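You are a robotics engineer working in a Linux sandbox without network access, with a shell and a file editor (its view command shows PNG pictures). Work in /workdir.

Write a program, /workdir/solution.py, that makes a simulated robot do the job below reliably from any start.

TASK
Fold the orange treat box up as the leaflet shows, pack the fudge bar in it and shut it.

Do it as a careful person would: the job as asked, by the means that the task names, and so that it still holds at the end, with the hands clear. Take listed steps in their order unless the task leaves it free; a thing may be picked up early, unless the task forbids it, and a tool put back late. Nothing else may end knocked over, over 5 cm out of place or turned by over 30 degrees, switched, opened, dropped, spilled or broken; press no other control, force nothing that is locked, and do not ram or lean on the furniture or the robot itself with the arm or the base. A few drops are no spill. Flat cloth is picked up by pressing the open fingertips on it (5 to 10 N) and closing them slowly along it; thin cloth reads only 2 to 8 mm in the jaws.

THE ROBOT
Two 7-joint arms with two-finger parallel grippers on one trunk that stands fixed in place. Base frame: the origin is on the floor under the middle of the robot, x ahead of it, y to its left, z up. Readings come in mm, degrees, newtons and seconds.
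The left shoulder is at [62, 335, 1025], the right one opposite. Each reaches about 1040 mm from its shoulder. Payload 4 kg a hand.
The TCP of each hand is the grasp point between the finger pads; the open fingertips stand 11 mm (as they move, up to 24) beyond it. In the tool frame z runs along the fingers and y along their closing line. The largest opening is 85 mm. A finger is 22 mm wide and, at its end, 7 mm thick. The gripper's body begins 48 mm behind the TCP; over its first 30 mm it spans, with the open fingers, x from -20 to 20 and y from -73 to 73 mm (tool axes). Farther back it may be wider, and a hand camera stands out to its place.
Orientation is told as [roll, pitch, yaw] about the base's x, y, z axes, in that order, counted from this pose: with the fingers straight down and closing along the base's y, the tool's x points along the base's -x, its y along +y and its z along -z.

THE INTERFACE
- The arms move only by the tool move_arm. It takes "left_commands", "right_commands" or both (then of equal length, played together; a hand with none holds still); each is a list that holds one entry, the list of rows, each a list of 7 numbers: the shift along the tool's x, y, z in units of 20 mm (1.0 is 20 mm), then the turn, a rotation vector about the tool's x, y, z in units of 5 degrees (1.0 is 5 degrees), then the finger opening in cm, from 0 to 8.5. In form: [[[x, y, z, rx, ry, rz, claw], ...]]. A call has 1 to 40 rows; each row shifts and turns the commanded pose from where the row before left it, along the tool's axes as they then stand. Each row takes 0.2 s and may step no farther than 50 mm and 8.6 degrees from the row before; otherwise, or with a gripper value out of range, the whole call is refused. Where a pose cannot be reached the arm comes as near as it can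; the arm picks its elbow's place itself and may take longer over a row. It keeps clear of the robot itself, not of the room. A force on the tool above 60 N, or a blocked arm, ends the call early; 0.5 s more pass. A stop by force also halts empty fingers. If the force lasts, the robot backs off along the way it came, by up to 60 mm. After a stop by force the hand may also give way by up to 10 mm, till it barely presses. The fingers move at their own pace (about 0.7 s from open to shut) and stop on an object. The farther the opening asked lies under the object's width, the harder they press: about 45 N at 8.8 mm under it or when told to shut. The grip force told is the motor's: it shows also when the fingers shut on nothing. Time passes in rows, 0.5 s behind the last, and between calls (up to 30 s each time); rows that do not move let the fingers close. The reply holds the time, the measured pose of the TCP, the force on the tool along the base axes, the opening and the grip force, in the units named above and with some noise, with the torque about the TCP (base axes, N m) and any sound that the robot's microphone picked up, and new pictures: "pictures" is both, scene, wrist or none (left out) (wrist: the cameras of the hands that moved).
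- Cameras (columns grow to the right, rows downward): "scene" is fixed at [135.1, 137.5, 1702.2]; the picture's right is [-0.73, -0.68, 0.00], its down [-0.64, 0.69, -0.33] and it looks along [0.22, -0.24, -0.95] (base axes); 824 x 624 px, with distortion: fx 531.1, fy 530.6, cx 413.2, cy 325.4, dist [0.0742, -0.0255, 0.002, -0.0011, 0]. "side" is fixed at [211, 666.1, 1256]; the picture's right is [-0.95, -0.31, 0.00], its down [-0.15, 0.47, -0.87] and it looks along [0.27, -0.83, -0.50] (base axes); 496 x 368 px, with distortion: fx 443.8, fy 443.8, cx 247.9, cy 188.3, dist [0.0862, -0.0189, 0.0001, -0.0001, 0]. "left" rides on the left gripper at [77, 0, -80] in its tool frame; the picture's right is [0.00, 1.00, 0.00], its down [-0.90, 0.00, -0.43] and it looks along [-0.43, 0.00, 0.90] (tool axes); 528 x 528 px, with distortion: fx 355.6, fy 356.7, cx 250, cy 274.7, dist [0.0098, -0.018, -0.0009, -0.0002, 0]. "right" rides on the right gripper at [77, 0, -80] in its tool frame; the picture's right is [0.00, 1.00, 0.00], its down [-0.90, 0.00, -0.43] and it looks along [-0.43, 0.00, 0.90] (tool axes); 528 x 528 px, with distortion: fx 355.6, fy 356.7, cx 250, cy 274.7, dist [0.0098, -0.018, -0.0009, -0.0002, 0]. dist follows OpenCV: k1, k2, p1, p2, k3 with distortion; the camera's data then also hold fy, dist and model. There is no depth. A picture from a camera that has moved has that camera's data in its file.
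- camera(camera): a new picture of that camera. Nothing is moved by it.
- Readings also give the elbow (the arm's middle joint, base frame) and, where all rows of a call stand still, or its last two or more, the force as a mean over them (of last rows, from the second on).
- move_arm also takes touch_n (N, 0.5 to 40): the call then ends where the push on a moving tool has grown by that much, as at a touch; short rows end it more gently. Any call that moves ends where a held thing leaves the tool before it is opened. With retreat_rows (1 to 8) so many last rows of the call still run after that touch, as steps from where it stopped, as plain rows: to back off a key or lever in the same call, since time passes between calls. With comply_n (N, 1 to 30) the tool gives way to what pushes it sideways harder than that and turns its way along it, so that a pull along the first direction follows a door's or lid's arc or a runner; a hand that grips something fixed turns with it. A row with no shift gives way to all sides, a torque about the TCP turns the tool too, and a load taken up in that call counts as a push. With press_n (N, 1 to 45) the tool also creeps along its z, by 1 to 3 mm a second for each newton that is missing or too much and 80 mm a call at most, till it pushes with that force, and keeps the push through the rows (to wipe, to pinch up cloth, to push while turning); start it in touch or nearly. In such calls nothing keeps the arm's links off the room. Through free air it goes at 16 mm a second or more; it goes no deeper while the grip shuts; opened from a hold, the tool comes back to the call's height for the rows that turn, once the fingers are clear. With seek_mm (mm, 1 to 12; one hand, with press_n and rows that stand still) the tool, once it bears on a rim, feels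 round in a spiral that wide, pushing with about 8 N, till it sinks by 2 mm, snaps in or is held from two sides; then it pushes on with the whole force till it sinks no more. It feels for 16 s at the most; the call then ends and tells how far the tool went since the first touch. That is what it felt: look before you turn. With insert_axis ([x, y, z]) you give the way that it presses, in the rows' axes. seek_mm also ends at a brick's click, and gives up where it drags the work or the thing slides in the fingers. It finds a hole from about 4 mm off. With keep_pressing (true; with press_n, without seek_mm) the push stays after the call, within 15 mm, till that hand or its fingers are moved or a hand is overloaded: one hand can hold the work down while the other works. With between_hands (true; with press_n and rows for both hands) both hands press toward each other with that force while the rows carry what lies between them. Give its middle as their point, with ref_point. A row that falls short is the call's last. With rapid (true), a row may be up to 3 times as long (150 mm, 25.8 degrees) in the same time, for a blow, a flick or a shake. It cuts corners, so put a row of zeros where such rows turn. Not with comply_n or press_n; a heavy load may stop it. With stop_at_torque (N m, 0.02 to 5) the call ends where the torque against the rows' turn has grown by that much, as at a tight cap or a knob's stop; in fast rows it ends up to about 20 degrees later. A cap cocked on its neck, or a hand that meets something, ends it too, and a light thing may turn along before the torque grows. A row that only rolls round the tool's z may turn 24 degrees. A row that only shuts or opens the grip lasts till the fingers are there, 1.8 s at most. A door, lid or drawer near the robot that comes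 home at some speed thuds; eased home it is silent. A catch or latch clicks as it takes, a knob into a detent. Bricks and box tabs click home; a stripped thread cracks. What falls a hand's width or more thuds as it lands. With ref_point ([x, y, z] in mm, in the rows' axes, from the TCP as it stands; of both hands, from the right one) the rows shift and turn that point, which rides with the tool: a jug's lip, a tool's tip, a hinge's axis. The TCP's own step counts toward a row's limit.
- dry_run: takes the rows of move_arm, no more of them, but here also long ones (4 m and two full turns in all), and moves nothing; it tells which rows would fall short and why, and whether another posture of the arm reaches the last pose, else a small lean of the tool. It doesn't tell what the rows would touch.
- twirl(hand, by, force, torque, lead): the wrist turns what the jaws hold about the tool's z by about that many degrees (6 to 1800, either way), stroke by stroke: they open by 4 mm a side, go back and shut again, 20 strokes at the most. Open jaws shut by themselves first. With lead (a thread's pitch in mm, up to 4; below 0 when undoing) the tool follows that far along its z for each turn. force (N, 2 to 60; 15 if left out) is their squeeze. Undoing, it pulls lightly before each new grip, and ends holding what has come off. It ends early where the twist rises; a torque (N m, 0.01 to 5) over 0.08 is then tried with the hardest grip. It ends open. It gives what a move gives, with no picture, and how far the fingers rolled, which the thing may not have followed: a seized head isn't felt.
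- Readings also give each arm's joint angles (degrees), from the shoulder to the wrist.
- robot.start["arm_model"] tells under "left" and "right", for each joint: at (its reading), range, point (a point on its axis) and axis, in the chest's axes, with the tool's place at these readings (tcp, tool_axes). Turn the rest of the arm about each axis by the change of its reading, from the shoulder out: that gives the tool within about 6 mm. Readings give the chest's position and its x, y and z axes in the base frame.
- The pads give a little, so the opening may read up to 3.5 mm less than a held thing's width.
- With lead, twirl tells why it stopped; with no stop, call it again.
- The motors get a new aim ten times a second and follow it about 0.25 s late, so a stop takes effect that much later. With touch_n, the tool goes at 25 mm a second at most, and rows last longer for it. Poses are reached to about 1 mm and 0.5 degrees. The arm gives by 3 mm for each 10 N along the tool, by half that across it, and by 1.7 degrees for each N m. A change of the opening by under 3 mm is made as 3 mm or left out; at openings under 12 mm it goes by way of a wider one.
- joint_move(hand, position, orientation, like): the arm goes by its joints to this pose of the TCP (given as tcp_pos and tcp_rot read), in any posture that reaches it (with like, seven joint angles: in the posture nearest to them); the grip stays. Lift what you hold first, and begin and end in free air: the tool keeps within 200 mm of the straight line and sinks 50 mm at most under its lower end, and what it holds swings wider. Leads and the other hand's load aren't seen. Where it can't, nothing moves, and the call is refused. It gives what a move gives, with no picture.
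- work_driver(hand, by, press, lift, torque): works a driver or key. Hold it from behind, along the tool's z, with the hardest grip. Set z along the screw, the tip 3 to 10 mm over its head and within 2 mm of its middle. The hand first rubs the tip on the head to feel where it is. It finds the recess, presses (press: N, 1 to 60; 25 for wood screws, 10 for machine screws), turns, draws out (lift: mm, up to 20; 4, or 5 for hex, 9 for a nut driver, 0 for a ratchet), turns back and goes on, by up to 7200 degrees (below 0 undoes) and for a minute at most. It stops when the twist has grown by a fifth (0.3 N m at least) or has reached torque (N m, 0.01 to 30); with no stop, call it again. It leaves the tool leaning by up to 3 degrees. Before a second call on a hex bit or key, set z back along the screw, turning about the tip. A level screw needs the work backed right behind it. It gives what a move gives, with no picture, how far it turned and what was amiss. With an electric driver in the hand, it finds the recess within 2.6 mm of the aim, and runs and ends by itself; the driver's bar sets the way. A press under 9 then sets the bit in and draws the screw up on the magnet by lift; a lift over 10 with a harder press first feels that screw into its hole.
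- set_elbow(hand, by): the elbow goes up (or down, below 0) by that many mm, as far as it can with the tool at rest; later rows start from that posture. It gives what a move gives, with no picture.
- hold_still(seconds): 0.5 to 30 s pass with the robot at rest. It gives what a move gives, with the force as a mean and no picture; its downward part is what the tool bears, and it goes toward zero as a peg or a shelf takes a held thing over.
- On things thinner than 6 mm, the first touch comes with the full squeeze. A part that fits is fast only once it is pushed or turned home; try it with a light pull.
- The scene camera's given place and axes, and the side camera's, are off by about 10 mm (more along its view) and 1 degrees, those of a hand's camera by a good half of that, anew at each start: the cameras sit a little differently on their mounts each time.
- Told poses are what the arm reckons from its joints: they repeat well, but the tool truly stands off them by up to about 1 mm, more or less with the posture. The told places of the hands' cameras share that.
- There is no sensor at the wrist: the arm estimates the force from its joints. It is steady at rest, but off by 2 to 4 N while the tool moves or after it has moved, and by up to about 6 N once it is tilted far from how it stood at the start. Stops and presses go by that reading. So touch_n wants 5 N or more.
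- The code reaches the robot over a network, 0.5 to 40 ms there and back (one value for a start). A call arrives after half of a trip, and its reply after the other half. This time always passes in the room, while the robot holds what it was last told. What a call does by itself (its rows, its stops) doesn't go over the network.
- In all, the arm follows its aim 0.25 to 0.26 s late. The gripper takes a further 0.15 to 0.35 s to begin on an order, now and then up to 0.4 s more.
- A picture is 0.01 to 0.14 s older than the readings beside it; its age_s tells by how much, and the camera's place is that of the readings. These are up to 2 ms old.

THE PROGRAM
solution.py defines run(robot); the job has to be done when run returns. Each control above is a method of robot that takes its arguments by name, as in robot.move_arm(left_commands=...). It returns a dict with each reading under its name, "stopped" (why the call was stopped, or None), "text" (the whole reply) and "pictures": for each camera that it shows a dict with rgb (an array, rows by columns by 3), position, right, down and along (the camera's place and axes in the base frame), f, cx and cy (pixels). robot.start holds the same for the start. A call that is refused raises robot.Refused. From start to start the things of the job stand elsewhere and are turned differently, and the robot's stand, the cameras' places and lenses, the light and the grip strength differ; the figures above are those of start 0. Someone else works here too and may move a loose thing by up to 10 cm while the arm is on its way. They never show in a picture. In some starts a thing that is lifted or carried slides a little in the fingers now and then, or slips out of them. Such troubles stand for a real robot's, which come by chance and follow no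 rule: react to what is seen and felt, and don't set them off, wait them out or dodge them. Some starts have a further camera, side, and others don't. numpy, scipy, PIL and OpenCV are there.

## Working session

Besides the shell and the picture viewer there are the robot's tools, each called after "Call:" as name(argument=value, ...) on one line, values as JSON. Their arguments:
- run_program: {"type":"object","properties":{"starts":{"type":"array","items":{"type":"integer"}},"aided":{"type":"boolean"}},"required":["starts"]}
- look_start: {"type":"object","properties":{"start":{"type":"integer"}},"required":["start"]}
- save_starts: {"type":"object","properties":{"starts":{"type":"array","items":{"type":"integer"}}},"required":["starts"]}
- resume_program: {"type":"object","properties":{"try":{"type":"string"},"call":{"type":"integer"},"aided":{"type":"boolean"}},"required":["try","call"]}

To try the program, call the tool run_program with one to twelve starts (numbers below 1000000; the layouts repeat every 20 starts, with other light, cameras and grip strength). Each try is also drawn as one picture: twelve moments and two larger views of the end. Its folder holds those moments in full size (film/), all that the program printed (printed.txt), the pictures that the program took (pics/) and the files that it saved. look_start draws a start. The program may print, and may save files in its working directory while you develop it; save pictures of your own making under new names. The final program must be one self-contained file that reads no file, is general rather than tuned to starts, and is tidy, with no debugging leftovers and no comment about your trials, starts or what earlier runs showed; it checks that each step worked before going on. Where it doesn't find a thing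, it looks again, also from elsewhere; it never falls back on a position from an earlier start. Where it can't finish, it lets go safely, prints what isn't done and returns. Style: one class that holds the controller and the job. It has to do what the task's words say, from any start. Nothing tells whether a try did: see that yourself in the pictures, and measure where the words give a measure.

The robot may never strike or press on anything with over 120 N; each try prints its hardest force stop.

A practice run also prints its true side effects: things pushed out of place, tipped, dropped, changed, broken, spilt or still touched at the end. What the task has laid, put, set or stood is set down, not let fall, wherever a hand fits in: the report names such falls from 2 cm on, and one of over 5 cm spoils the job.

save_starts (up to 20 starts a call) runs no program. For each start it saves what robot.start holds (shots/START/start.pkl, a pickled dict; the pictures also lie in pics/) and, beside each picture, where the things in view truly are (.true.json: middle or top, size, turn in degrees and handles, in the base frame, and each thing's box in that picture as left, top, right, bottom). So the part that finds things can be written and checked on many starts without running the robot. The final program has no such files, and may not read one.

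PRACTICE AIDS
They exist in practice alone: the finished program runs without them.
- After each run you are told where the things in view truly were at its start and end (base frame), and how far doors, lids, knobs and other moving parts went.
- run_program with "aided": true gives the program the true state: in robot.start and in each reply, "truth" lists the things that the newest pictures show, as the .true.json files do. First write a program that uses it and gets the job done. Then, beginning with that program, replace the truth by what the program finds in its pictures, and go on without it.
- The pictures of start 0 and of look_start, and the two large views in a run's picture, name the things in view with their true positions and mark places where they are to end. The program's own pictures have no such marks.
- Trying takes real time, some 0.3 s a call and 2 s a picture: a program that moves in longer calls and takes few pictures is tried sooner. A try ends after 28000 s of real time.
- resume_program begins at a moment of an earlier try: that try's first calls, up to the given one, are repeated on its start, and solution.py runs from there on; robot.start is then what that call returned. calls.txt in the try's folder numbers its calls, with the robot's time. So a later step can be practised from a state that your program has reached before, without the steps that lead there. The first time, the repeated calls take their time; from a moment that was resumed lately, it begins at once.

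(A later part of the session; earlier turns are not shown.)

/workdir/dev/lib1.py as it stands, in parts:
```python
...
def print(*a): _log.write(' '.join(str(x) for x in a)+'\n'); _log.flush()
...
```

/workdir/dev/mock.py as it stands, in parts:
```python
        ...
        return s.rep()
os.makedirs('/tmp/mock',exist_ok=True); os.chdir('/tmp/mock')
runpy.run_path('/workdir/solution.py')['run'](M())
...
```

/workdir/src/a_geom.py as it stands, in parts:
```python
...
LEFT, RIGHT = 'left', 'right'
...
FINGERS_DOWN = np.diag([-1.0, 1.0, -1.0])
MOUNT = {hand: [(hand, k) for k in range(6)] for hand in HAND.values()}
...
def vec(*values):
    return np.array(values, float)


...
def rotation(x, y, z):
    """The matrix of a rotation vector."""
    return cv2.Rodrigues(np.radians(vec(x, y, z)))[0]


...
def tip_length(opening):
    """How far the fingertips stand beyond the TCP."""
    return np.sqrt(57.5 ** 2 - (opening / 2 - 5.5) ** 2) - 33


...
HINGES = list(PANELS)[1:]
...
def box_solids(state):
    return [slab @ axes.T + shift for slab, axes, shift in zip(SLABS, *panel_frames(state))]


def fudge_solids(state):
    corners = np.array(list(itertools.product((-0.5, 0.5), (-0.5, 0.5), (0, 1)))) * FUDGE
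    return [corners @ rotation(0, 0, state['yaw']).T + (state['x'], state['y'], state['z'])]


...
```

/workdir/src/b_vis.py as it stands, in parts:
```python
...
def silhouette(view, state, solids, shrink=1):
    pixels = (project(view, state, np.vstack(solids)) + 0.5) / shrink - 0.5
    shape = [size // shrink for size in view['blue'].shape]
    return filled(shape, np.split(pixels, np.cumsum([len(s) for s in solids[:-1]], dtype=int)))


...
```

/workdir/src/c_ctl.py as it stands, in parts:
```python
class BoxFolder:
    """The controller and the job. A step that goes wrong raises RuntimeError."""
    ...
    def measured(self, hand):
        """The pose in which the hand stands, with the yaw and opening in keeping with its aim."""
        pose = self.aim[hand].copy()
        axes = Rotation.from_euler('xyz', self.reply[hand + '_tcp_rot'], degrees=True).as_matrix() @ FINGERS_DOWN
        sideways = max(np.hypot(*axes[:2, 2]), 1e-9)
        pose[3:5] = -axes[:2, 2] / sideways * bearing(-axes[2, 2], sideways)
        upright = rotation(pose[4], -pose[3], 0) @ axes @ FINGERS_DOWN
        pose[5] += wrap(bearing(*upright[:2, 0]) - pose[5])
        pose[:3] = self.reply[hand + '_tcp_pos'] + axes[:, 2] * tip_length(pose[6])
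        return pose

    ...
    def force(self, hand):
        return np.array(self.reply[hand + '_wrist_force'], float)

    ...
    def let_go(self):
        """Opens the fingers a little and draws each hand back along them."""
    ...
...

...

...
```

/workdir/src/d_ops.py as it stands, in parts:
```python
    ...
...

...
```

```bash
            views += self.photograph()
        spread = {key: 4 if key[1] < 3 else 0.4 for keys in MOUNT.values() for key in keys}
        state, share = fit(views, self.state, dict(spread, x=10, y=10, yaw=3), (12, 9, 6, 4, 3, 2, 2))
        self.calibrated = share > 0.75
        if self.calibrated:
            self.state = state

    def look(self, expected=None):
        """Takes the hands out of the way and finds how the box stands. Expected holds the angles
        that the last step should have left."""
        self.withdraw(self.lookouts(self.state['x'] - 20, np.clip(self.state['y'], -170, 100)))
        self.views = self.photograph()
        self.estimate(expected or {})

    def estimate(self, expected):
        self.find_blank(self.views)

    def spot_fudge(self, views):
        """Where the pictures show the fudge bar lying, or None."""
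        start = dict(self.state, z=self.state['z'])
        seen = map_table(views, start, FUDGE[2] - 4)
        score, place = match_outline(seen['fudge'], fudge_solids, start, range(-90, 90, 15))
        if score < 0.2:
            return None
        state = {**start, **place}
        for reach in (12, 6, 3, 2):
            grids = [{key: state[key] + np.linspace(-reach, reach, 7)} for key in ('x', 'y', 'yaw')]
            state = search(views, state, fudge_solids, 'fudge', grids, 1)
        return {key: state[key] for key in ('x', 'y', 'z', 'yaw')}

    def find_fudge(self):
        """Finds the fudge bar in the last pictures, or else from other places."""
        views = self.views
        for x, y in ((400, 130), (560, 100), (330, 0), (520, -150), (None, None)):
            self.fudge = self.spot_fudge(views)
            if self.fudge:
                return
            if x is None:
                raise RuntimeError('the fudge bar is nowhere to be seen')
            self.withdraw(self.lookouts(x, y, 170, 330))
            views = self.photograph()

E
cat > d_ops.py <<'E'
    # ------------------------------------------------------------------------ the fudge bar

    def pick_fudge(self):
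        """Takes the bar gently by its long sides with the left hand and lifts it off the table."""
        def grip(height, opening):
            place = vec(self.fudge['x'], self.fudge['y'], height)
            easy = easy_yaw(LEFT, place)
            return self.table_pose(LEFT, place, yaw=easy + wrap(self.fudge['yaw'] - easy, 180), opening=opening)

        self.withdraw(self.lookouts(420, 0, 250))
        self.go(LEFT, grip(200, 85))
        for height in (130, 70):
            self.go(LEFT, grip(height, 85))
            expected, self.fudge = self.fudge, self.spot_fudge(self.photograph([LEFT]))
            if not self.fudge or np.hypot(*(self.fudge[k] - expected[k] for k in 'xy')) > 25:
                raise RuntimeError('the fudge bar has been moved')
        self.go(LEFT, grip(35, 80))
        if self.go(LEFT, grip(9, 80), step=4, touch_n=6):
            raise RuntimeError('a finger has landed on the fudge bar')
        self.go(LEFT, *[grip(9, opening) for opening in (66, 56, 56, 56, 45, 45, 45, 45)])
        self.carry(grip(22, 45), step=7)

    def carry(self, *poses, step=20):
        self.go(LEFT, *poses, step=step, carrying=True)
        if self.reply['left_grasp_force'] < 1:
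            raise RuntimeError('the fudge bar is not in the fingers')

    def work_zone(self):
        """The cells of the table that the blank and the fingers are still going to pass over."""
        x, y = self.raising_place()
        stations = [(x, y, SQUARE), (FOLDING_PLACE[0], y, SQUARE), (*FOLDING_PLACE, SQUARE)]
        if self.state['front'] > 30:
            stations = [(self.state['x'], self.state['y'], self.state['yaw']), *stations[1:]]
        else:
            path = self.plan_shift()[0]
            stations = [*path, (x, y, path[-1][2] + wrap(SQUARE - path[-1][2])), *stations]
        flat, solids = {**self.state, **dict.fromkeys(HINGES, 0)}, []
        for start, end in zip(stations, stations[1:]):
            end = vec(*end[:2], start[2] + wrap(end[2] - start[2]))
            for place in np.linspace(start, end, 2 + int(np.abs((end - start) * (1, 1, 4)).max() / 20)):
                solids += box_solids({**flat, **dict(zip(('x', 'y', 'yaw'), place))})
        fingers = (abs(MAP_X - FOLDING_PLACE[0]) < 30) & (abs(MAP_Y[:, None] - FOLDING_PLACE[1]) < 290)
        return footprint(solids) | fingers

    def fudge_is_clear(self):
        self.fudge = self.spot_fudge(self.views) or self.fudge
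        room = cv2.distanceTransform(1 - self.work_zone(), cv2.DIST_L2, 5) * CELL
        return room[footprint(fudge_solids(self.fudge)) > 0].min() > 10

    def park_fudge(self):
        """Sets the bar aside, where the folding will not touch it."""
        room = cv2.distanceTransform(1 - self.work_zone(), cv2.DIST_L2, 5) * CELL
        room = np.minimum(room, cv2.distanceTransform(self.bare, cv2.DIST_L2, 5) * CELL + 10)
        x, y = np.meshgrid(MAP_X, MAP_Y)
        reach = np.hypot(x - SHOULDER[LEFT][0], y - SHOULDER[LEFT][1])
        way = np.hypot(x - self.fudge['x'], y - self.fudge['y'])
        options = []
        for yaw, size in ((0, FUDGE[1::-1]), (90, FUDGE[:2])):
            gap = cv2.erode(room, np.ones([length // CELL + 1 for length in size], np.uint8))
            merit = np.where((reach > 300) & (reach < 640) & (y > 0), np.minimum(gap, 32) - way / 40, -np.inf)
            options.append((merit.max(), x.flat[merit.argmax()], y.flat[merit.argmax()], yaw))
        _, x, y, yaw = max(options)
        self.pick_fudge()
        easy = easy_yaw(LEFT, vec(x, y))
        yaw = easy + wrap(yaw - easy, 180)

        def spot(height, opening):
            return self.table_pose(LEFT, (x, y, height), yaw=yaw, opening=opening)

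        self.carry(spot(22, 45))
        self.go(LEFT, spot(8.5, 45), step=4)
        self.go(LEFT, *[spot(8.5, 62)] * 5, spot(60, 62), step=15)
        self.fudge.update(x=x, y=y, yaw=yaw)

    def pack_fudge(self):
        def over(height, opening=45, x=0, y=-8):
            return self.pose(LEFT, (x, y - (height - 22) * 0.12, height), (0, -7), 90, opening)

        self.pick_fudge()
        self.carry(over(25, x=-165, y=-35), over(76, x=-160, y=-35), over(76, y=-15), over(72))
        self.carry(over(22), step=8)
        self.go(LEFT, *[over(22, 53)] * 5)
        self.go(LEFT, over(100, 53), over(130, 53, -120, -35), step=15)

    # ------------------------------------------------------------------------ the flat blank

    def raising_place(self):
        return max(350, self.edge + 122), RAISING_Y

    def is_at(self, place, slack=15):
        return (np.hypot(self.state['x'] - place[0], self.state['y'] - place[1]) < slack
                and abs(wrap(self.state['yaw'] - SQUARE)) < slack / 3)

    def plan_shift(self):
        """The places through which two fingertips, set in opposite inner corners of the blank, take
        it toward the raising place; and the corner of the left one."""
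        start, goal = vec(self.state['x'], self.state['y']), vec(*self.raising_place())
        yaw = self.state['yaw']
        wanted, options = wrap(SQUARE - yaw), []
        rim = np.vstack([outline for *_, outline in PANELS.values()])
        for corner in itertools.product((139, -139), (64.5, -64.5)):
            slant = wrap(yaw + bearing(*corner) - 90)       # of the line between the hands
            turn = np.clip(slant + wanted, -100, 100) - slant
            path = [(*start, yaw)]
            for share in np.linspace(0, 1, int(abs(turn) / 6) + 3):
                x, y = start + (goal - start) * share
                axes = rotation(0, 0, yaw + turn * share)[:2, :2]
                x = min(x, self.edge + WORK_DEPTH - (rim @ axes[0]).max())
                path.append((max(x, self.edge + 14 + abs(axes[0] @ corner)), y, yaw + turn * share))
            arm = rotation(0, 0, yaw)[:2, :2] @ corner
            reach = max(np.linalg.norm(start - side * arm - SHOULDER[hand]) for side, hand in HAND.items())
            cost = (abs(wanted - turn) + 0.1 * max(abs(slant), abs(slant + turn)) + 1000 * (abs(slant) > 100)
                    + 10 * max(0, reach - WRIST_REACH) + 2 * max(0, self.edge + 10 + abs(arm[0]) - start[0]))
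            options.append((cost, path, corner))
        return min(options)[1:]

    def shift_blank(self):
        path, corner = self.plan_shift()
        middle = (path[0][2] + path[-1][2]) / 2

        def finger(side, place, height, clearance=0):
            point = -side * (vec(*corner) + np.sign(corner) * clearance)
            pose = self.pose(HAND[side], (*point, height), box=dict(zip(('x', 'y', 'yaw'), place)))
            pose[2] += 2 * (pose[0] < self.edge + 8)        # so that it cannot catch on the table's edge
            easy = easy_yaw(HAND[side], vec(*path[len(path) // 2][:2]) + (0, -side * 130))
            pose[5] = easy + wrap(middle - SQUARE - easy, 180) + place[2] - middle
            return pose

        def both(*stations):
            return {hand: [finger(side, *station) for station in stations] for side, hand in HAND.items()}

        self.approach(**both((path[0], 110, 10)))
        self.move(**both((path[0], 12, 10)))
        self.move(**both((path[0], -1, 10), (path[0], -1, 10), (path[0], -1)), step=5)
        self.move(**both(*[(place, -1) for place in path[1:]]), step=20)
        self.move(**both((path[-1], 0, 5), (path[-1], 60, 5)))
        self.state.update(zip(('x', 'y', 'yaw'), path[-1]))

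    # ------------------------------------------------------------- the front and back walls

    def front_holder(self, y, height):
        return self.pose(RIGHT, (0, y, height), (17, 36), -115)

    def front_lifter(self, y, height):
        """Open fingertips whose inner edges bear on the front wall's cut edge."""
        return self.pose(LEFT, (0, y, height), opening=50, tool_point=(-11, 0, 0))

    def break_back_crease(self):
        """Holds the back wall down and levers the floor up by the front edge, so that this crease
        gives before the lid's does when the back is raised."""
        def lever(radius, angle, lift=0):
            return self.front_lifter(52.5 - radius * cos(angle), radius * sin(angle) + lift)

        self.approach(left=[lever(185, 0, 120)], right=[self.front_holder(76, 120)])
        self.move([lever(165, 0, 15)], [self.front_holder(76, 20)])
        self.move([lever(159, 0, -1.5)], [self.front_holder(76, -8)], step=4)
        self.go(LEFT, lever(148, 0, -1.5), step=5)
        self.go(LEFT, *[lever(148, a) for a in arc(0, 50, 4)], step=20)
        self.go(LEFT, *[lever(148, a) for a in arc(50, 22, 6)], lever(172, 22), lever(185, 0, 60), step=20)
        self.go(RIGHT, self.front_holder(76, 20), self.front_holder(76, 80), step=15)

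    def break_front_crease(self):
        """Presses on the front wall's cut edge and lifts it by friction."""
        def edge(angle):
            return self.front_lifter(-52.5 - 35 * cos(angle), 42 * sin(angle))

        self.approach(left=[self.front_lifter(-132, 120)], right=[self.front_holder(24, 120)])
        self.move([self.front_lifter(-112.5, 15)], [self.front_holder(24, 20)])
        self.move([self.front_lifter(-106.5, -1.5)], [self.front_holder(24, -17)], step=4)
        self.move([self.front_lifter(-87.5, -1.5)], [self.front_holder(15, -17)], step=5)
        self.go(LEFT, *map(edge, arc(0, 42, 6)), step=8)
        self.move([self.front_lifter(-97.5, 42), self.front_lifter(-115, 70)],
                  [self.front_holder(24, -10), self.front_holder(24, 30)], step=15)

    def raise_front(self):
        """Pushes the front wall up and well over, as it springs back by half."""
        def finger(out, height, lean=0):
            return self.pose(LEFT, (-24, -52.5 - out, height), (0, -lean), tool_point=(-11, 0, 0))

        def face(angle):
            return finger(36 * cos(angle) + 1.5 * sin(angle), 1.4 + 36 * sin(angle) - 1.5 * cos(angle),
                          np.clip((angle - 90) * 0.6, 0, 22))

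        start = self.state['front']
        out, height = 49 * cos(start) + 1.4 * sin(start), max(49 * sin(start) - 14, -0.5)
        under = 49 * sin(start) - height
        self.approach(left=[finger(75, 120)], right=[self.front_holder(24, 120)])
        self.move([finger(out + 8, height + 12)], [self.front_holder(24, 20)])
        self.move([finger(out + 4, height)], [self.front_holder(24, -10)], step=5)
        self.go(LEFT, finger(out - 5, height),
                *[finger(49 * cos(a) + 1.4 * sin(a) - 5 * (90 - a) / (90 - start), 49 * sin(a) - under)
                  for a in arc(start, 90, 10)], *map(face, arc(90, 146, 10)), step=10)
        self.go(LEFT, *map(face, arc(146, 60, 15)), finger(60, 60), finger(80, 150), step=25)
        self.go(RIGHT, self.front_holder(24, 20), self.front_holder(24, 100))

    def side_holder(self, side, height, y=0, lean=35):
        """A fingertip on the flat side wall."""
        return self.pose(HAND[side], (side * 122, y, height), (side * lean, 0), -side * 90)

    def raise_back(self):
        """Swings the back wall up and well over by the far end of the lid."""
        def finger(out, height):
            return self.pose(RIGHT, (-35, 52.5 + out, height), tool_point=(11, 0, 0))

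        start, length = self.state['back'], 193.5
        out, height = length * cos(start), length * sin(start)
        under = min(20, height)

        def face(angle):
            radius = length - under
            return finger(radius * cos(angle) + 1.5 * sin(angle), 1.4 + radius * sin(angle) - 1.5 * cos(angle))

        self.approach(left=[self.side_holder(-1, 120, -18, 45)], right=[finger(120, height + 130)])
        self.move([self.side_holder(-1, 15, -18, 45)], [finger(out + 16, height + 45)])
        self.go(LEFT, self.side_holder(-1, 0, -18, 45), step=4)
        self.go(RIGHT, finger(out + 12, height + 3), finger(out + 5, height - under), step=15)
        self.go(RIGHT, finger(out - 3, height - under),
                *[finger(length * cos(a) - 3, length * sin(a) - under) for a in arc(start, 90, 8)],
                *map(face, arc(90, 144, 8)), step=25)
        self.go(RIGHT, *map(face, arc(144, 55, 8)), finger(130, 230))
        self.move([self.side_holder(-1, 20, -18, 45), self.side_holder(-1, 120, -18, 45)], [finger(100, 260)])

    def drag_tray(self):
        """Pinches the front wall and slides the box to the folding place."""
        angle = self.state['front']
        point, lean = vec(-45, -52.5 - 25 / np.tan(np.radians(angle)) * 0.4, 25), (angle - 90) * 0.4

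        def pinch(rise, opening, box=None):
            return self.pose(LEFT, point + (0, 0, rise), (0, lean), 90, opening, box=box)

        goal = dict(x=FOLDING_PLACE[0], y=FOLDING_PLACE[1], yaw=self.state['yaw'] + wrap(SQUARE - self.state['yaw']))
        self.approach(left=[pinch(90, 50)])
        self.go(LEFT, pinch(0, 50), *[pinch(0, 0)] * 5)
        self.go(LEFT, pinch(0, 0, dict(goal, y=self.state['y'])), pinch(0, 0, goal), step=20)
        self.state.update(goal)
        self.go(LEFT, *[pinch(0, 40)] * 4, pinch(80, 40))

    # ------------------------------------------------------------ the ears and the side walls

    def fold_ears(self, side):
        """Sweeps the ears of one side in till they lie on their wall; they spring back to square."""
        hand, other = HAND[side], HAND[-side]
        ends = [end for end, name in ((1, 'back'), (-1, 'front')) if self.state[f'{hand} {name} ear'] < 65]

        def finger(end, out, inward, height, lean_out, lean_in):
            return self.pose(hand, (side * (85 + out), end * (52.5 - inward), height),
                             (side * lean_out, -lean_in * (end > 0)), side * 90)

        self.approach(**{other: [self.side_holder(-side, 120)], hand: [finger(1, 100, 52, 130, 30, 0)]})
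        self.go(other, self.side_holder(-side, 15))
        self.go(other, self.side_holder(-side, -1), step=4)
        for end in ends:
            for step, path in (
                    (35, [(100, -50, 90, 35, 0), (34, -50, 12, 35, 0), (34, -20, 12, 35, 0)]),
                    (10, [(38, 0, 12, 35, 0), (34, 18, 12, 30, 5), (20, 30, 12, 20, 12), (0, 32, 12, 12, 18),
                          (-20, 28, 12, 5, 20), (-32, 17, 12, 0, 20), (-34, 8, 12, 0, 20)]),
                    (25, [(-34, 25, 20, 0, 20), (-30, 45, 75, 0, 20), (-10, 55, 110, 10, 20),
                          (90, 55, 120, 30, 5)])):
                self.go(hand, *[finger(end, *station) for station in path], step=step)
        self.go(other, self.side_holder(-side, 20))

    def floor_holder(self, side, height):
        return self.pose(HAND[side], (side * 25, -8, height), (side * 25, -5), side * 90)

    def inner_finger(self, side, x, height, opening, lean, y=0, lean_y=0):
        """Open fingers across a side wall, with the outer one's tip at the given place."""
        return self.pose(HAND[side], (side * x, y, height), (side * lean, lean_y), 0, opening,
                         (0, -side * opening / 2, 0))

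    def side_edge(self, side):
        """How far out and how high the free edge of a side wall is."""
        angles = np.cumsum([self.state[f'{HAND[side]} {part}'] for part in ('outer', 'top', 'inner')])
        return 88.2 + cos(angles) @ (49.1, 6.9, 48.3), sin(angles) @ (49.1, 6.9, 48.3)

    def curl_side(self, side):
        """Presses on the inner wall's cut edge and curls it up by friction."""
        hand, other = HAND[side], HAND[-side]

        def finger(x, height, opening=36, lean=12):
            return self.inner_finger(side, x, height, opening, lean)

        def edge(angle, press=1):
            bearing_on, bend = max(0, angle - 12), min(angle / 2, 13)
            return finger(
                137.3 + 6.9 * cos(bend) + 48.3 * cos(angle) - press * np.interp(angle, (30, 70), (11, 7)) * cos(bearing_on),
                6.9 * sin(bend) + 48.3 * sin(angle) - press * 3.5 * sin(bearing_on) + min(angle / 10, 1))

        self.approach(**{other: [self.floor_holder(-side, 130)], hand: [finger(205, 130)]})
        self.move(**{other: [self.floor_holder(-side, 15)], hand: [finger(203, 15)]})
        self.move(**{other: [self.floor_holder(-side, -9)], hand: [finger(198, 0)]}, step=5)
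        self.go(hand, finger(181.5, 0), step=4)
        self.go(hand, *map(edge, arc(0, 108, 7)), step=7)
        self.go(hand, edge(105, -3), finger(165, 75), finger(200, 70))
        self.go(other, self.floor_holder(-side, 15), self.floor_holder(-side, 110))

    def crease_side(self, side):
        """Pinches the inner wall, pulls the outer wall upright by it, then takes it lower down and
        bends the crease at the outer wall's top."""
        hand, other = HAND[side], HAND[-side]
        x, height = self.side_edge(side)

        def finger(x, height, opening=70, lean=20):
            return self.inner_finger(side, x, height, opening, lean)

        def pull(angle, opening=0, rise=5):
            return self.pose(hand, (side * (88.2 + 56 * cos(angle)), 0, 1.4 + 56 * sin(angle) + rise), opening=opening)

        def bend(angle, lean, opening=0, back=2):
            return self.pose(hand, (side * (88.2 + 49.1 * cos(angle)), 0, 1.4 + 49.1 * sin(angle)),
                             (-side * lean, 0), 0, opening, (0, 0, back))

        self.approach(**{other: [self.floor_holder(-side, 130)], hand: [finger(x + 10, 130)]})
        self.move(**{other: [self.floor_holder(-side, 15)], hand: [finger(x + 10, height + 10)]})
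        self.move(**{other: [self.floor_holder(-side, -9)], hand: [finger(x + 10, max(1, height - 28))]}, step=6)
        self.go(hand, finger(x - 5, max(1, height - 28)), finger(165, 10, 50, 10), pull(0, 30, 7), step=10)
        self.go(hand, *[pull(0)] * 6, *map(pull, arc(0, 90, 9)), step=10)
        self.go(hand, *[pull(90, 7)] * 6)
        self.go(hand, bend(90, 0, 7), *[bend(90, 0)] * 7, step=4)
        self.go(hand, *[bend(a, (90 - a) * 0.36) for a in arc(90, 12, 8)], step=8)
        self.go(hand, bend(20, 12), bend(28, 0), *[bend(28, 0, 30)] * 3, bend(28, 0, 40, 75), step=20)
        self.go(other, self.floor_holder(-side, 15), self.floor_holder(-side, 110))

    def is_locked(self, side):
        outer, top, inner = (self.state[f'{HAND[side]} {part}'] for part in ('outer', 'top', 'inner'))
        return outer > 83 and top + inner > 160

    def wall_presser(self, side, height, opening=0):
        return self.pose(HAND[side], (side * 84.8, -3, height), (0, -6), 0, opening)

    def lock_side(self, side):
        """Rolls a side wall over its ears and presses its tabs into the floor. Meanwhile the other
        hand holds the front and back walls upright by their far ears, or steadies the far wall."""
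        hand, other = HAND[side], HAND[-side]

        def clamp(angle, rise):
            (y1, z1), (y0, z0) = [(end * (52.5 + up * cos(angle) - out * sin(angle)), 1.4 + up * sin(angle) + out * cos(angle))
                                  for end, out, up in ((1, 35, 40), (-1, 44, 34.1))]
            return self.pose(other, (-side * 87, (y0 + y1) / 2, (z0 + z1) / 2 + rise),
                             (-side * 5, -bearing(y1 - y0, z1 - z0)), -side * 90, min(85, np.hypot(y1 - y0, z1 - z0) - 4))

        def finger(x, height, opening=38, lean=38):
            return self.inner_finger(side, x, height, opening, lean, -3, -6)

        def outer(angle, lean=38):
            return finger(88.2 + 43 * cos(angle) + 1.4 * sin(angle), 1.4 + 43 * sin(angle) - 1.4 * cos(angle), 38, lean)

        if self.is_locked(-side):
            self.approach(**{other: [self.wall_presser(-side, 130)], hand: [finger(200, 130, lean=30)]})
            self.go(other, self.wall_presser(-side, 60))
            self.go(other, self.wall_presser(-side, 45), step=4)
        else:
            start = min(self.state['front'], self.state['back']) - 3
            self.approach(**{other: [clamp(start, 90)], hand: [finger(200, 130, lean=30)]})
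            self.go(other, clamp(start, 8))
            self.go(other, clamp(start, -3), step=4)
            self.go(other, *[clamp(a, -4.5) for a in arc(start, 92, 7) for _ in range(3)])
        self.go(hand, finger(185, 30))
        self.go(hand, finger(150, 26), finger(130, 28), *map(outer, arc(40, 90, 10)), step=10)
        self.go(hand, outer(90, 0), finger(89.6, 28, 38, 0), step=6, turn=5)
        self.go(hand, *[finger(89.6 if opening > 10 else 84.8 + opening / 2, height, opening, 0)
                        for opening, height in ((30, 26), (24, 22), (19, 16), (14, 12), (10, 12), (5, 12))
                        for _ in range(3)], step=6)
        self.go(hand, *[self.wall_presser(side, 12, 25)] * 3, self.wall_presser(side, 75, 25),
                *[self.wall_presser(side, 70)] * 3, self.wall_presser(side, 58))
        self.go(hand, self.wall_presser(side, 39), step=3)
        self.move(**{h: [np.r_[aim[:2], aim[2] + rise, aim[3:]] for rise in (20, 90)] for h, aim in self.aim.items()})

    # ------------------------------------------------------------------------------ the lid

    def lid_pitch(self):
        """0 with the lid upright, 90 with it shut."""
        return self.state['back'] + self.state['lid'] - 90

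    @staticmethod
    def on_lid(pitch, along, inside=0):
        """The y and z of a point that far along the lid from its hinge, and that far off its inner face."""
        return vec(52.5 - along * sin(pitch) - inside * cos(pitch), 50.5 + along * cos(pitch) - inside * sin(pitch))

    def on_tuck(self, pitch, bend, along, outside=0):
        angle = pitch + bend
        return self.on_lid(pitch, 101.6) + (outside * cos(angle) - along * sin(angle), along * cos(angle) + outside * sin(angle))

    def fold_wings(self):
        """Pinches both wings, turns them in and leads them into the tray; then lays the lid down."""
        start, entered = self.lid_pitch(), 45

        def wing(side, fold, pitch, opening, along=67, out=0, upright=0, depth=30):
            return self.pose(HAND[side], (side * (77 + out), *self.on_lid(pitch, along)), (0, upright - pitch),
                             -side * (90 + fold), opening, (depth, 0, 0))

        def both(*stations):
            return {hand: [wing(side, *station) for station in stations] for side, hand in HAND.items()}

        def leave(side):
            self.go(HAND[side], *[wing(side, 95, entered, 20)] * 4, wing(side, 95, entered, 20, 96, 0, 5, 33), step=15)
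            self.go(HAND[side], wing(side, 90, entered, 20, 96, 70, 12, 33),
                    self.pose(HAND[side], (side * 170, 0, 150), (0, 0), 180, 20))

        def hook(pitch, rise, slack):
            y, height = self.on_lid(pitch, 122, -1.4)
            opening = 23 * sin(pitch) + 3 + slack
            return self.pose(RIGHT, (35, y - opening / 2, height + rise + 3), (15, 0), 90, opening)

        self.approach(**both((0, start, 30, 170, 60)))
        self.move(**both((0, start, 30, 120, 10)))
        self.move(**both((0, start, 30), *[(0, start, 0)] * 6), step=15)
        self.move(**both(*[(fold, start, 0) for fold in arc(0, 95, 7)]))
        self.move(**both(*[(95, pitch, 0) for pitch in arc(start, entered, 5)]))
        leave(1)
        self.go(RIGHT, self.pose(RIGHT, (170, 0, 200), (8, 0), 90, 20), hook(entered, 50, 6), hook(entered, 8, 6))
        self.go(RIGHT, hook(entered, 2, 3), hook(entered, 0, 3), step=4)
        leave(-1)
        self.go(RIGHT, hook(50, 0, 4), *[hook(54, 0, 14)] * 3, *[hook(pitch, 0, 14) for pitch in arc(54, 88, 5)], step=12)
        self.go(RIGHT, hook(65, 10, 14), hook(65, 80, 14), step=12)

    def wings_are_in(self):
        return self.lid_pitch() > 42 and min(self.state['left wing'], self.state['right wing']) > 78

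    def rear_fingers(self, y, height, lean=10):
        return self.pose(LEFT, (0, y, height), (0, lean), 180, 50, (-11, 0, 0))

    def tuck_fingers(self, y, height, lean=0):
        return self.pose(RIGHT, (0, y, height), (0, -lean), 0, 50, (-11, 0, 0))

    def crease_tuck(self):
        """Lays the lid flat and bends the tuck flap over the front wall's edge."""
        start = self.lid_pitch()
        y, height = self.on_tuck(start, 0, 30)
        self.approach(left=[self.rear_fingers(44, 170)], right=[self.tuck_fingers(-100, 190)])
        self.move([self.rear_fingers(44, 70)], [self.tuck_fingers(y, height + 15)])
        self.move([self.rear_fingers(44, 47)],
                  [self.tuck_fingers(*self.on_tuck(pitch, 0, 30, 1.4)) for pitch in arc(start, 90, 6)], step=8)
        self.go(RIGHT, *[self.tuck_fingers(-54 - 23 * cos(a) - sin(a), 52 - 23 * sin(a) + cos(a))
                         for a in arc(0, 75, 8)], step=6)
        self.go(RIGHT, self.tuck_fingers(-85, 35), self.tuck_fingers(-105, 45), self.tuck_fingers(-125, 90), step=10)
        self.go(LEFT, self.rear_fingers(44, 70), step=10)

    def shut_lid(self):
        """Pushes the tuck flap's tip back behind the front wall and stands on that wall as a shoehorn,
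        while the other hand presses the lid down."""
        start = self.lid_pitch()
        y, height = self.on_tuck(start, self.state['tuck'], 43)

        def presser(pitch, rise=0):
            return self.pose(LEFT, (-20, *self.on_lid(pitch, 65, -1.4) + (0, rise)), (-15, 20), 180, 0, (-11, 0, 0))

        self.approach(left=[self.rear_fingers(62, 170, 0)], right=[self.tuck_fingers(y - 20, 170)])
        self.move([self.rear_fingers(62, 70, 0)], [self.tuck_fingers(y - 14, height + 20)])
        self.move([self.rear_fingers(58, 42, 6), self.rear_fingers(52, 42, 12)],
                  [self.tuck_fingers(y - 10, height - 10), self.tuck_fingers(y - 3, height - 10)], step=8)
        self.go(RIGHT, *[self.tuck_fingers(y + (-43 - y) * share, max(54, height - 10 + (60 - height) * min(1, share * 1.2)))
                         for share in (0.33, 0.66, 1)], step=5)
        self.go(RIGHT, self.tuck_fingers(-44, 44), step=3)
        self.go(LEFT, self.rear_fingers(60, 45, 12), self.rear_fingers(60, 80, 15), self.rear_fingers(40, 110, 20),
                presser(56, 15), step=20)
        self.go(LEFT, *map(presser, arc(56, 73, 4)), step=4)
        if self.force(LEFT)[2] > 14:
            raise RuntimeError('the tuck flap has landed on the front wall')
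        self.go(RIGHT, self.tuck_fingers(-55, 54, 5), self.tuck_fingers(-100, 120, 5), step=15)
        self.go(LEFT, *map(presser, arc(73, 95, 4)), step=4)
        self.go(LEFT, presser(90, 10), presser(90, 60), step=10)

    def is_shut(self):
        return self.lid_pitch() > 85 and self.state['tuck'] > 80 and self.wings_are_in()

    # ------------------------------------------------------------------------------ the job

    def until(self, task, is_done, action, expected=None, tries=4):
        """Repeats a step, looking after each try, till it has worked."""
        for _ in range(tries):
            self.task = task
            if is_done():
                return
            try:
                action()
            except (RuntimeError, self.robot.Refused) as trouble:
                print(f'{task}: {trouble}')
                self.let_go()
            self.look(expected)
        if not is_done():
            raise RuntimeError(f'it has not worked in {tries} tries')

    def fold(self, task, action, least, **more):
        """A step that has worked when the hinges stand at these angles at least."""
        self.until(task, lambda: all(self.state[hinge] >= angle[0] for hinge, angle in least.items()), action,
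                   {hinge: angle[1] for hinge, angle in least.items()})

    def work(self):
        self.survey()
        for _ in range(4):
            self.until('setting the fudge bar aside', self.fudge_is_clear, self.park_fudge)
            self.until('turning the blank', lambda: self.is_at(self.raising_place()), self.shift_blank)
            break
        self.calibrate()
        self.look()
        self.fold('creasing the back wall', self.break_back_crease, {'back': (7, 16)})
        self.fold('creasing the front wall', self.break_front_crease, {'front': (7, 15)})
        self.fold('raising the front wall', self.raise_front, {'front': (55, 69)})
        self.fold('raising the back wall', self.raise_back, {'back': (52, 65)})
        self.until('sliding the box', lambda: self.is_at(FOLDING_PLACE), self.drag_tray)
        for side in (1, -1):
            self.fold('folding the ears in', lambda: self.fold_ears(side),
                      {f'{HAND[side]} {end} ear': (65, 86) for end in ('front', 'back')})
        for side in (1, -1):
            name = HAND[side]
            self.fold('curling a side wall', lambda: self.curl_side(side), {name + ' inner': (12, 45)})
            self.until('creasing a side wall', lambda: self.state[name + ' outer'] > 15, lambda: self.crease_side(side),
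                       {name + ' outer': 29, name + ' top': 36, name + ' inner': 21})
        for side in (1, -1):
            self.until('locking a side wall', lambda: self.is_locked(side), lambda: self.lock_side(side),
                       {'front': 88, 'back': 88, **{f'{HAND[side]} {part}': 90 for part in ('outer', 'top', 'inner')}})
        self.until('packing the fudge bar', self.is_packed, self.pack_fudge)
        self.until('folding the wings in', self.wings_are_in, self.fold_wings, {'lid': 64, 'left wing': 88, 'right wing': 88})
        self.fold('creasing the tuck flap', self.crease_tuck, {'tuck': (10, 23)})
        self.until('shutting the lid', self.is_shut, self.shut_lid, {'lid': 91, 'tuck': 92})

    def is_packed(self):
        self.fudge = self.spot_fudge(self.views) or self.fudge
        return np.hypot(self.fudge['x'] - self.state['x'], self.fudge['y'] - self.state['y']) < 40

    def run(self):
        try:
            self.work()
            print('The box is folded, packed and shut.')
        except (RuntimeError, self.robot.Refused) as trouble:
            self.let_go()
            print(f'Not done: {self.task} and what follows it ({trouble}).')


def run(robot):
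    BoxFolder(robot).run()
E
cat > ../dev/hook.py <<'E'


# ======================================================================= dev hook
import json,sys,time,pickle
np.set_printoptions(precision=1,suppress=True,linewidth=200)
_log=open('log.txt','w')
def log(*a): _log.write(' '.join(str(x) for x in a)+'\n'); _log.flush()
TN={'front':'front wall','back':'back wall','lid':'lid','tuck':'tuck flap'}; AB={'front':'F','back':'B','lid':'lid','tuck':'tk'}
for _h in(LEFT,RIGHT):
    for _a,_b,_c in(('front ear','front ear','fe'),('back ear','back ear','be'),('outer','outer wall','O'),('top','wall top','T'),('inner','inner wall','I'),('wing','lid wing','w')):
        TN[f'{_h} {_a}']=f'{_h} {_b}'; AB[f'{_h} {_a}']=_h[0]+_c
class Spy:
    def __init__(s,r): s.r=r; s.start=r.start; s.Refused=r.Refused; s.n=0; s.T={}; s.seen={}; s.t=0; s.note(r.start)
    def note(s,rep):
        s.seen={t['name']:t for t in rep.get('truth') or []}; s.T.update(s.seen); s.t=rep.get('time',s.t)
    def __getattr__(s,name):
        def f(**k):
            try: rep=getattr(s.r,name)(**k)
            except s.Refused as e: log('REFUSED',name,str(e)[:200]); raise
            s.n+=1; s.note(rep); return rep
        return f
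def true_state(T,st):
    b=T['orange treat box']; A=[(0,0)]; Q=[b['centre'][:2]]
    for k,v in {'front wall':(0,-52.5),'back wall':(0,52.5),'left outer wall':(-88.2,0),'right outer wall':(88.2,0)}.items():
        if 'orange treat box '+k in T: A.append(v); Q.append(T['orange treat box '+k]['pivot'][:2])
    A=np.array(A,float); Q=np.array(Q,float); yaw=b['yaw']
    if len(A)>3:
        a=A-A.mean(0); q=Q-Q.mean(0); y2=bearing((a*q).sum(),(a[:,0]*q[:,1]-a[:,1]*q[:,0]).sum()); yaw+=np.clip(wrap(y2-yaw),-.5,.5)
    c=(Q-A@rotation(0,0,yaw)[:2,:2].T).mean(0); out=dict(st,x=c[0],y=c[1],yaw=yaw)
    for h in HINGES:
        if 'orange treat box '+TN[h] in T: out[h]=T['orange treat box '+TN[h]]['now']
    return out
class Dev(BoxFolder):
    def __init__(s,robot):
        s.spy=Spy(robot); super().__init__(s.spy); s.k=0
    def caller(s):
        f=sys._getframe(2)
        while f.f_code.co_name in('go','move','carry','approach'): f=f.f_back
        return f'{f.f_code.co_name}:{f.f_lineno-f.f_code.co_firstlineno}'
    def angles(s,T):
        b=T.get('orange treat box')
        if not b: return ''
        d=rotation(0,0,s.state['yaw']).T@(vec(*b['centre'])-(s.state['x'],s.state['y'],740))
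        return f"box[{d[0]:.0f} {d[1]:.0f} {d[2]:.0f}] {wrap(b['yaw']-s.state['yaw']):.0f} t{b['tilt']} "+' '.join(f"{AB[h]}={T['orange treat box '+TN[h]]['now']:.0f}" for h in HINGES if 'orange treat box '+TN[h] in T and abs(T['orange treat box '+TN[h]]['now'])>1.5)
    def move(s,left=(),right=(),**k):
        tag=s.caller()
        if tag.split(':')[0] in PICS: k['pictures']='wrist' if PICS[tag.split(':')[0]] else 'both'
        try: return super().move(left,right,**k)
        finally:
            out=f'  {s.spy.n} {tag} '; Rb=rotation(0,0,s.state['yaw']).T
            for h,p in((LEFT,left),(RIGHT,right)):
                F=Rb@s.force(h); e=Rb@(s.measured(h)-s.aim[h])[:3]; j=vec(*s.reply[h+'_joint angles'])
                if len(p) or np.linalg.norm(F)>6:
                    out+=f"{h[0].upper() if len(p) else h[0]}"+(f" e{np.round(e).astype(int)}" if np.linalg.norm(e)>2 else '')+(f" F{np.round(F).astype(int)}" if np.linalg.norm(F)>4 else '')+(f" w{s.reply[h+'_width']:.0f}/{s.reply[h+'_grasp_force']:.0f}" if s.reply[h+'_grasp_force']>1 and s.reply[h+'_width']>1.5 else '')+(f' J{np.round(j).astype(int)}' if (np.abs(j)>vec(165,118,165,140,165,111,168)).any() else '')+' '
            extra=[l for l in s.reply['text'].split('\n') if l and not any(l.startswith(x) for x in('time','left_','right_','chest','left joints allow','right joints allow'))]
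            log(out.replace('[ ','[').replace('  ',' '),'|',s.angles(s.spy.seen) if 'pictures' in k or LIVE else '',*extra)
    def save(s,kind,views,**k):
        s.k+=1
        pickle.dump(dict(kind=kind,task=s.task,call=s.spy.n,state=dict(s.state),truth=dict(s.spy.T),fresh=s.fresh,aim=dict(s.aim),edge=s.edge,views=[dict({a:v[a] for a in('hand','position','right','down','along','f','fy','cx','cy','dist')},n=v['n']) for v in views],**k),open(f'd{s.k:03d}_{kind}.pkl','wb'))
    def photograph(s,hands=(LEFT,RIGHT)):
        V=[]; s.fresh={}
        for h in hands:
            V+=super().photograph([h]); V[-1]['n']=s.spy.n; s.fresh.update(s.spy.seen)
        return V
    def box_has_moved(s,hands):
        if HOVER: s.save('hover',s.photograph(hands))
        return super().box_has_moved(hands)
    def survey(s):
        super().survey(); log('survey edge',s.edge,'table',{h:round(z,1) for h,z in s.table.items()})
    def calibrate(s):
        super().calibrate(); log('calib',s.calibrated,*[vec(*[s.state[k] for k in MOUNT[h]]) for h in MOUNT])
    def spot_fudge(s,views):
        f=super().spot_fudge(views); t=s.fresh.get('fudge bar'); s.save('fudge',views)
        if t: log('   fudge true',t['centre'],t['yaw'],'t',t['tilt'],'est-true',f and vec(f['x']-t['centre'][0],f['y']-t['centre'][1],wrap(f['yaw']-t['yaw'],180)))
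        else: log('   fudge est',f and vec(f['x'],f['y'],f['yaw']))
        if USE_TRUTH and t and t['centre'][2]>752: return dict(x=t['centre'][0],y=t['centre'][1],z=740,yaw=t['yaw'])
        return f
    def estimate(s,expected):
        s.save('look',s.views,expected=expected); t0=time.process_time()
        if not USE_TRUTH or not s.state['back']+expected.get('back',0): super().estimate(expected)
        est=s.state; txt=''
        if 'orange treat box' in s.fresh:
            tr=true_state({**s.spy.T,**s.fresh},est); tr.update({k:v for k,v in true_state(s.fresh,est).items() if k in('x','y','yaw')})
            txt=f"TRUE {tr['x']:.0f} {tr['y']:.0f} {tr['yaw']:.0f} t{s.fresh['orange treat box']['tilt']} "+' '.join(f'{AB[h]}={tr[h]:.0f}' for h in HINGES if abs(tr[h])>1.5)
            if not USE_TRUTH or abs(tr['back'])<3: txt+=f" ERR {vec(est['x']-tr['x'],est['y']-tr['y'],wrap(est['yaw']-tr['yaw']))} "+' '.join(f'{AB[h]}{est[h]-tr[h]:+.0f}' for h in HINGES if abs(est[h]-tr[h])>3.5)
            if USE_TRUTH: s.state=tr
        else: txt=f"EST {est['x']:.0f} {est['y']:.0f} {est['yaw']:.0f} "+' '.join(f'{AB[h]}={est[h]:.0f}' for h in HINGES if abs(est[h])>2.5)
        log(f'LOOK {s.spy.n} t{s.spy.t:.0f} [{s.task}]',txt,f"q{getattr(s,'share',0):.2f}")
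        if STOP and STOP(s): raise SystemExit
def run(robot):
    d=Dev(robot)
    try: d.run()
    except SystemExit: pass
    log('END',d.task,d.spy.n,'calls')
PICS={}; LIVE=False; HOVER=False; USE_TRUTH=True; STOP=None
E
cat > ../dev/build.sh <<'E'
#!/bin/bash
# build.sh final | build.sh "python settings"
cd /workdir; cat src/a_geom.py src/b_vis.py src/c_ctl.py src/d_ops.py > solution.py
if [ "$1" != final ]; then cat dev/hook.py >> solution.py; echo -e "$1" >> solution.py; fi
python3 -m py_compile solution.py && python3 -m pyflakes solution.py 2>/dev/null | head; echo built
E
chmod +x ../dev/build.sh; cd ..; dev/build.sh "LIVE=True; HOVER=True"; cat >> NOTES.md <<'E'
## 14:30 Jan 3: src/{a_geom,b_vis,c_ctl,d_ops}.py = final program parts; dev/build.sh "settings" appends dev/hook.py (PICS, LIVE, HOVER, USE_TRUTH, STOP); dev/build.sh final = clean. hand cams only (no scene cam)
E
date
```

```text
built
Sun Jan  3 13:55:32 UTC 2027
```

```bash
cd /workdir && cat > dev/mock2.py <<'E'
"calls every step against a kinematic stand-in with drawn pictures; reports gaps between the hands and low parts"
import sys,os,numpy as np,cv2
os.makedirs('/tmp/mock',exist_ok=True); os.chdir('/tmp/mock')
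exec(''.join(open(f'/workdir/src/{f}.py').read() for f in('a_geom','b_vis','c_ctl','d_ops')))
def spheres(p,R,wd):
    w=wd/2;t=tip_length(wd);S=[]
    for s in(-1,1):
        for x in(-6,6): S+=[(x,s*(w+5),t-d,5.5) for d in(6,16,26,36)]
        k=np.array([s*(w+22),t-50]);e=np.array([s*(55+w*.15),-65-w*.5])
        S+=[(0,s*(w+8),t-44,13)]+[(x,*(k+(e-k)*u),9) for u in(0,.33,.66,1) for x in(-8,8)]
    S+=[(0,0,-68,22),(0,-22,-80,22),(0,22,-80,22),(0,0,-120,39),(0,0,-150,39),(0,0,-190,40),(0,0,-230,44),(0,0,-270,48),(0,0,-310,52),(-42,0,-94,16),(-42,0,-112,16),(80,0,-100,22),(55,0,-115,8)]+[(60,y,-155,22) for y in(-28,0,28)]
    S=np.array(S); return p+S[:,:3]@R.T,S[:,3]
W=dict.fromkeys([*HINGES,*MOUNT[LEFT],*MOUNT[RIGHT]],0.); W.update(x=427,y=-117,z=740,yaw=-173); FU=dict(x=400,y=120,z=740,yaw=30)
class M:
    class Refused(Exception): pass
    def __init__(s):
        s.p={'left':vec(490,260,1000),'right':vec(490,-200,1000)}; s.R={h:FINGERS_DOWN.copy() for h in s.p}; s.w={h:85 for h in s.p}; s.stop=None; s.gap=999; s.low=999; s.rows=0; s.start=s.rep()
    def rep(s):
        d=dict(time=0,stopped=s.stop,text='',pictures={}); s.stop=None
        for h in s.p: d.update({h+'_tcp_pos':s.p[h].copy(),h+'_tcp_rot':Rotation.from_matrix(s.R[h]@FINGERS_DOWN).as_euler('xyz',degrees=True),h+'_width':s.w[h],h+'_wrist_force':np.zeros(3),h+'_moment':np.zeros(3),h+'_grasp_force':3,h+'_joint angles':[0,20,-25,88,10,74,0]})
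        return d
    def camera(s,camera):
        R=s.R[camera]; A=np.array([[0,1,0],[-.903,0,-.4296],[-.4296,0,.903]])@R.T
        v=dict(position=s.p[camera]+R@vec(77,0,-80),right=A[0],down=A[1],along=A[2],f=355.6,fy=356.7,cx=250,cy=274.7,dist=np.zeros(5)); u=dict(v,hand=camera,axes=A,blue=np.zeros((528,528)))
        im=np.full((528,528,3),(90,60,40),np.uint8); g=np.array([[[x+a,y+b,740] for a in(0,100) for b in(0,100)] for x in range(230,900,100) for y in range(-400,500,100)])
        im[silhouette(u,W,list(g))>0]=200; im[silhouette(u,W,box_solids(W))>0]=(200,110,40); im[silhouette(u,W,fudge_solids(FU))>0]=(110,60,170)
        return dict(s.rep(),pictures={camera:dict(v,rgb=im)})
    def hold_still(s,**k): return s.rep()
    def joint_move(s,hand,position,orientation,like): s.p[hand]=vec(*position); s.R[hand]=Rotation.from_euler('xyz',orientation,degrees=True).as_matrix()@FINGERS_DOWN; return s.rep()
    def move_arm(s,left_commands=None,right_commands=None,**k):
        C={h:c[0] for h,c in(('left',left_commands),('right',right_commands)) if c}
        for i in range(len(next(iter(C.values())))):
            s.rows+=1
            for h in C:
                r=np.array(C[h][i]); assert np.linalg.norm(r[:3])*20<=50 and (np.linalg.norm(r[3:6])*5<=8.6 or np.abs(r[:5]).max()<1e-6) and 0<=r[6]<=8.5,r
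                s.p[h]=s.p[h]+s.R[h]@r[:3]*20; s.R[h]=s.R[h]@rotation(*r[3:6]*5); s.w[h]=r[6]*10
            (P,a),(Q,b)=[spheres(s.p[h]+(0,0,max(0,742-(s.p[h]+s.R[h][:,2]*tip_length(s.w[h]))[2])),s.R[h],s.w[h]) for h in s.p]
            g=(np.linalg.norm(P[:,None]-Q[None],axis=2)-a[:,None]-b[None]).min()
            if g<s.gap:
                f=sys._getframe(1)
                while f.f_code.co_name in('go','move','carry','approach'): f=f.f_back
                s.gap=g; s.where=f'{f.f_code.co_name}:{f.f_lineno-f.f_code.co_firstlineno}'
            s.low=min(s.low,(P[:,2]-a)[a>6].min()-740,(Q[:,2]-b)[b>6].min()-740)
            if 'touch_n' in k and min((s.p[h]+s.R[h][:,2]*tip_length(s.w[h]))[2] for h in C)<742: s.stop='touch'; break
        return s.rep()
m=M(); J=BoxFolder(m)
def est(expected):
    if '-v' in sys.argv: BoxFolder.estimate(J,expected)
    J.state.update({k:W[k] for k in[*HINGES,'x','y','yaw']})
J.estimate=est
def do(name,*a,**after):
    m.gap=m.low=999; m.rows=0; m.where=''; getattr(J,name)(*a); W.update({k.replace('_',' '):v for k,v in after.items()}); J.look({k.replace('_',' '):v for k,v in after.items() if k.replace('_',' ') in HINGES}); print(f'{name}{a or ""} gap {m.gap:.0f}@{m.where} low {m.low:.0f} rows {m.rows}',end=' | ')
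do('survey'); print(J.edge,J.fudge,J.fudge_is_clear()); do('park_fudge'); FU.update(J.fudge); FU.update(x=350,y=220); J.fudge.update(FU)
do('shift_blank',x=352,y=-70,yaw=-90); do('calibrate'); do('break_back_crease',back=16); do('break_front_crease',front=15); do('raise_front',front=69); do('raise_back',back=65); do('drag_tray',x=487,y=0)
do('fold_ears',1,right_front_ear=88,right_back_ear=88,front=53,back=48); do('fold_ears',-1,left_front_ear=88,left_back_ear=88)
do('curl_side',1,right_inner=45); do('crease_side',1,right_outer=29,right_top=36,right_inner=21); do('curl_side',-1,left_inner=45); do('crease_side',-1,left_outer=29,left_top=36,left_inner=21)
do('lock_side',1,right_outer=90,right_top=90,right_inner=90,front=88,back=88); do('lock_side',-1,left_outer=90,left_top=90,left_inner=90); do('pack_fudge'); FU.update(x=487,y=0,yaw=90,z=743)
do('fold_wings',lid=65,left_wing=88,right_wing=88); do('crease_tuck',tuck=23); do('shut_lid',lid=92,tuck=90); J.let_go(); print()
E
python3 dev/mock2.py
```

```text
survey gap 190@withdraw:8 low 33 rows 54 | 230.0 {'x': np.float64(400.6666666666667), 'y': np.float64(119.0), 'z': np.float64(741.1296934623341), 'yaw': np.float64(29.333333333333332)} False
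park_fudge gap 170@withdraw:8 low 36 rows 68 | shift_blank gap 137@withdraw:8 low 33 rows 75 | calibrate gap 86@calibrate:6 low 293 rows 35 | break_back_crease gap 88@withdraw:8 low 17 rows 93 | break_front_crease gap 56@break_front_crease:9 low 17 rows 81 | raise_front gap 48@raise_front:15 low 17 rows 91 | raise_back gap 61@raise_back:17 low 20 rows 102 | drag_tray gap 73@drag_tray:9 low 47 rows 62 | fold_ears(1,) gap 99@fold_ears:19 low 25 rows 113 | fold_ears(-1,) gap 99@fold_ears:19 low 25 rows 113 | curl_side(1,) gap 91@curl_side:17 low 27 rows 87 | crease_side(1,) gap 36@crease_side:23 low 28 rows 122 | curl_side(-1,) gap 91@curl_side:17 low 27 rows 87 | crease_side(-1,) gap 36@crease_side:23 low 28 rows 122 | lock_side(1,) gap 44@lock_side:29 low 38 rows 136 | lock_side(-1,) gap 25@lock_side:29 low 38 rows 115 | pack_fudge gap 148@pack_fudge:8 low 36 rows 99 | fold_wings gap 10@fold_wings:23 low 85 rows 144 | crease_tuck gap 31@crease_tuck:8 low 57 rows 89 | shut_lid gap 11@shut_lid:16 low 63 rows 116 | 
```

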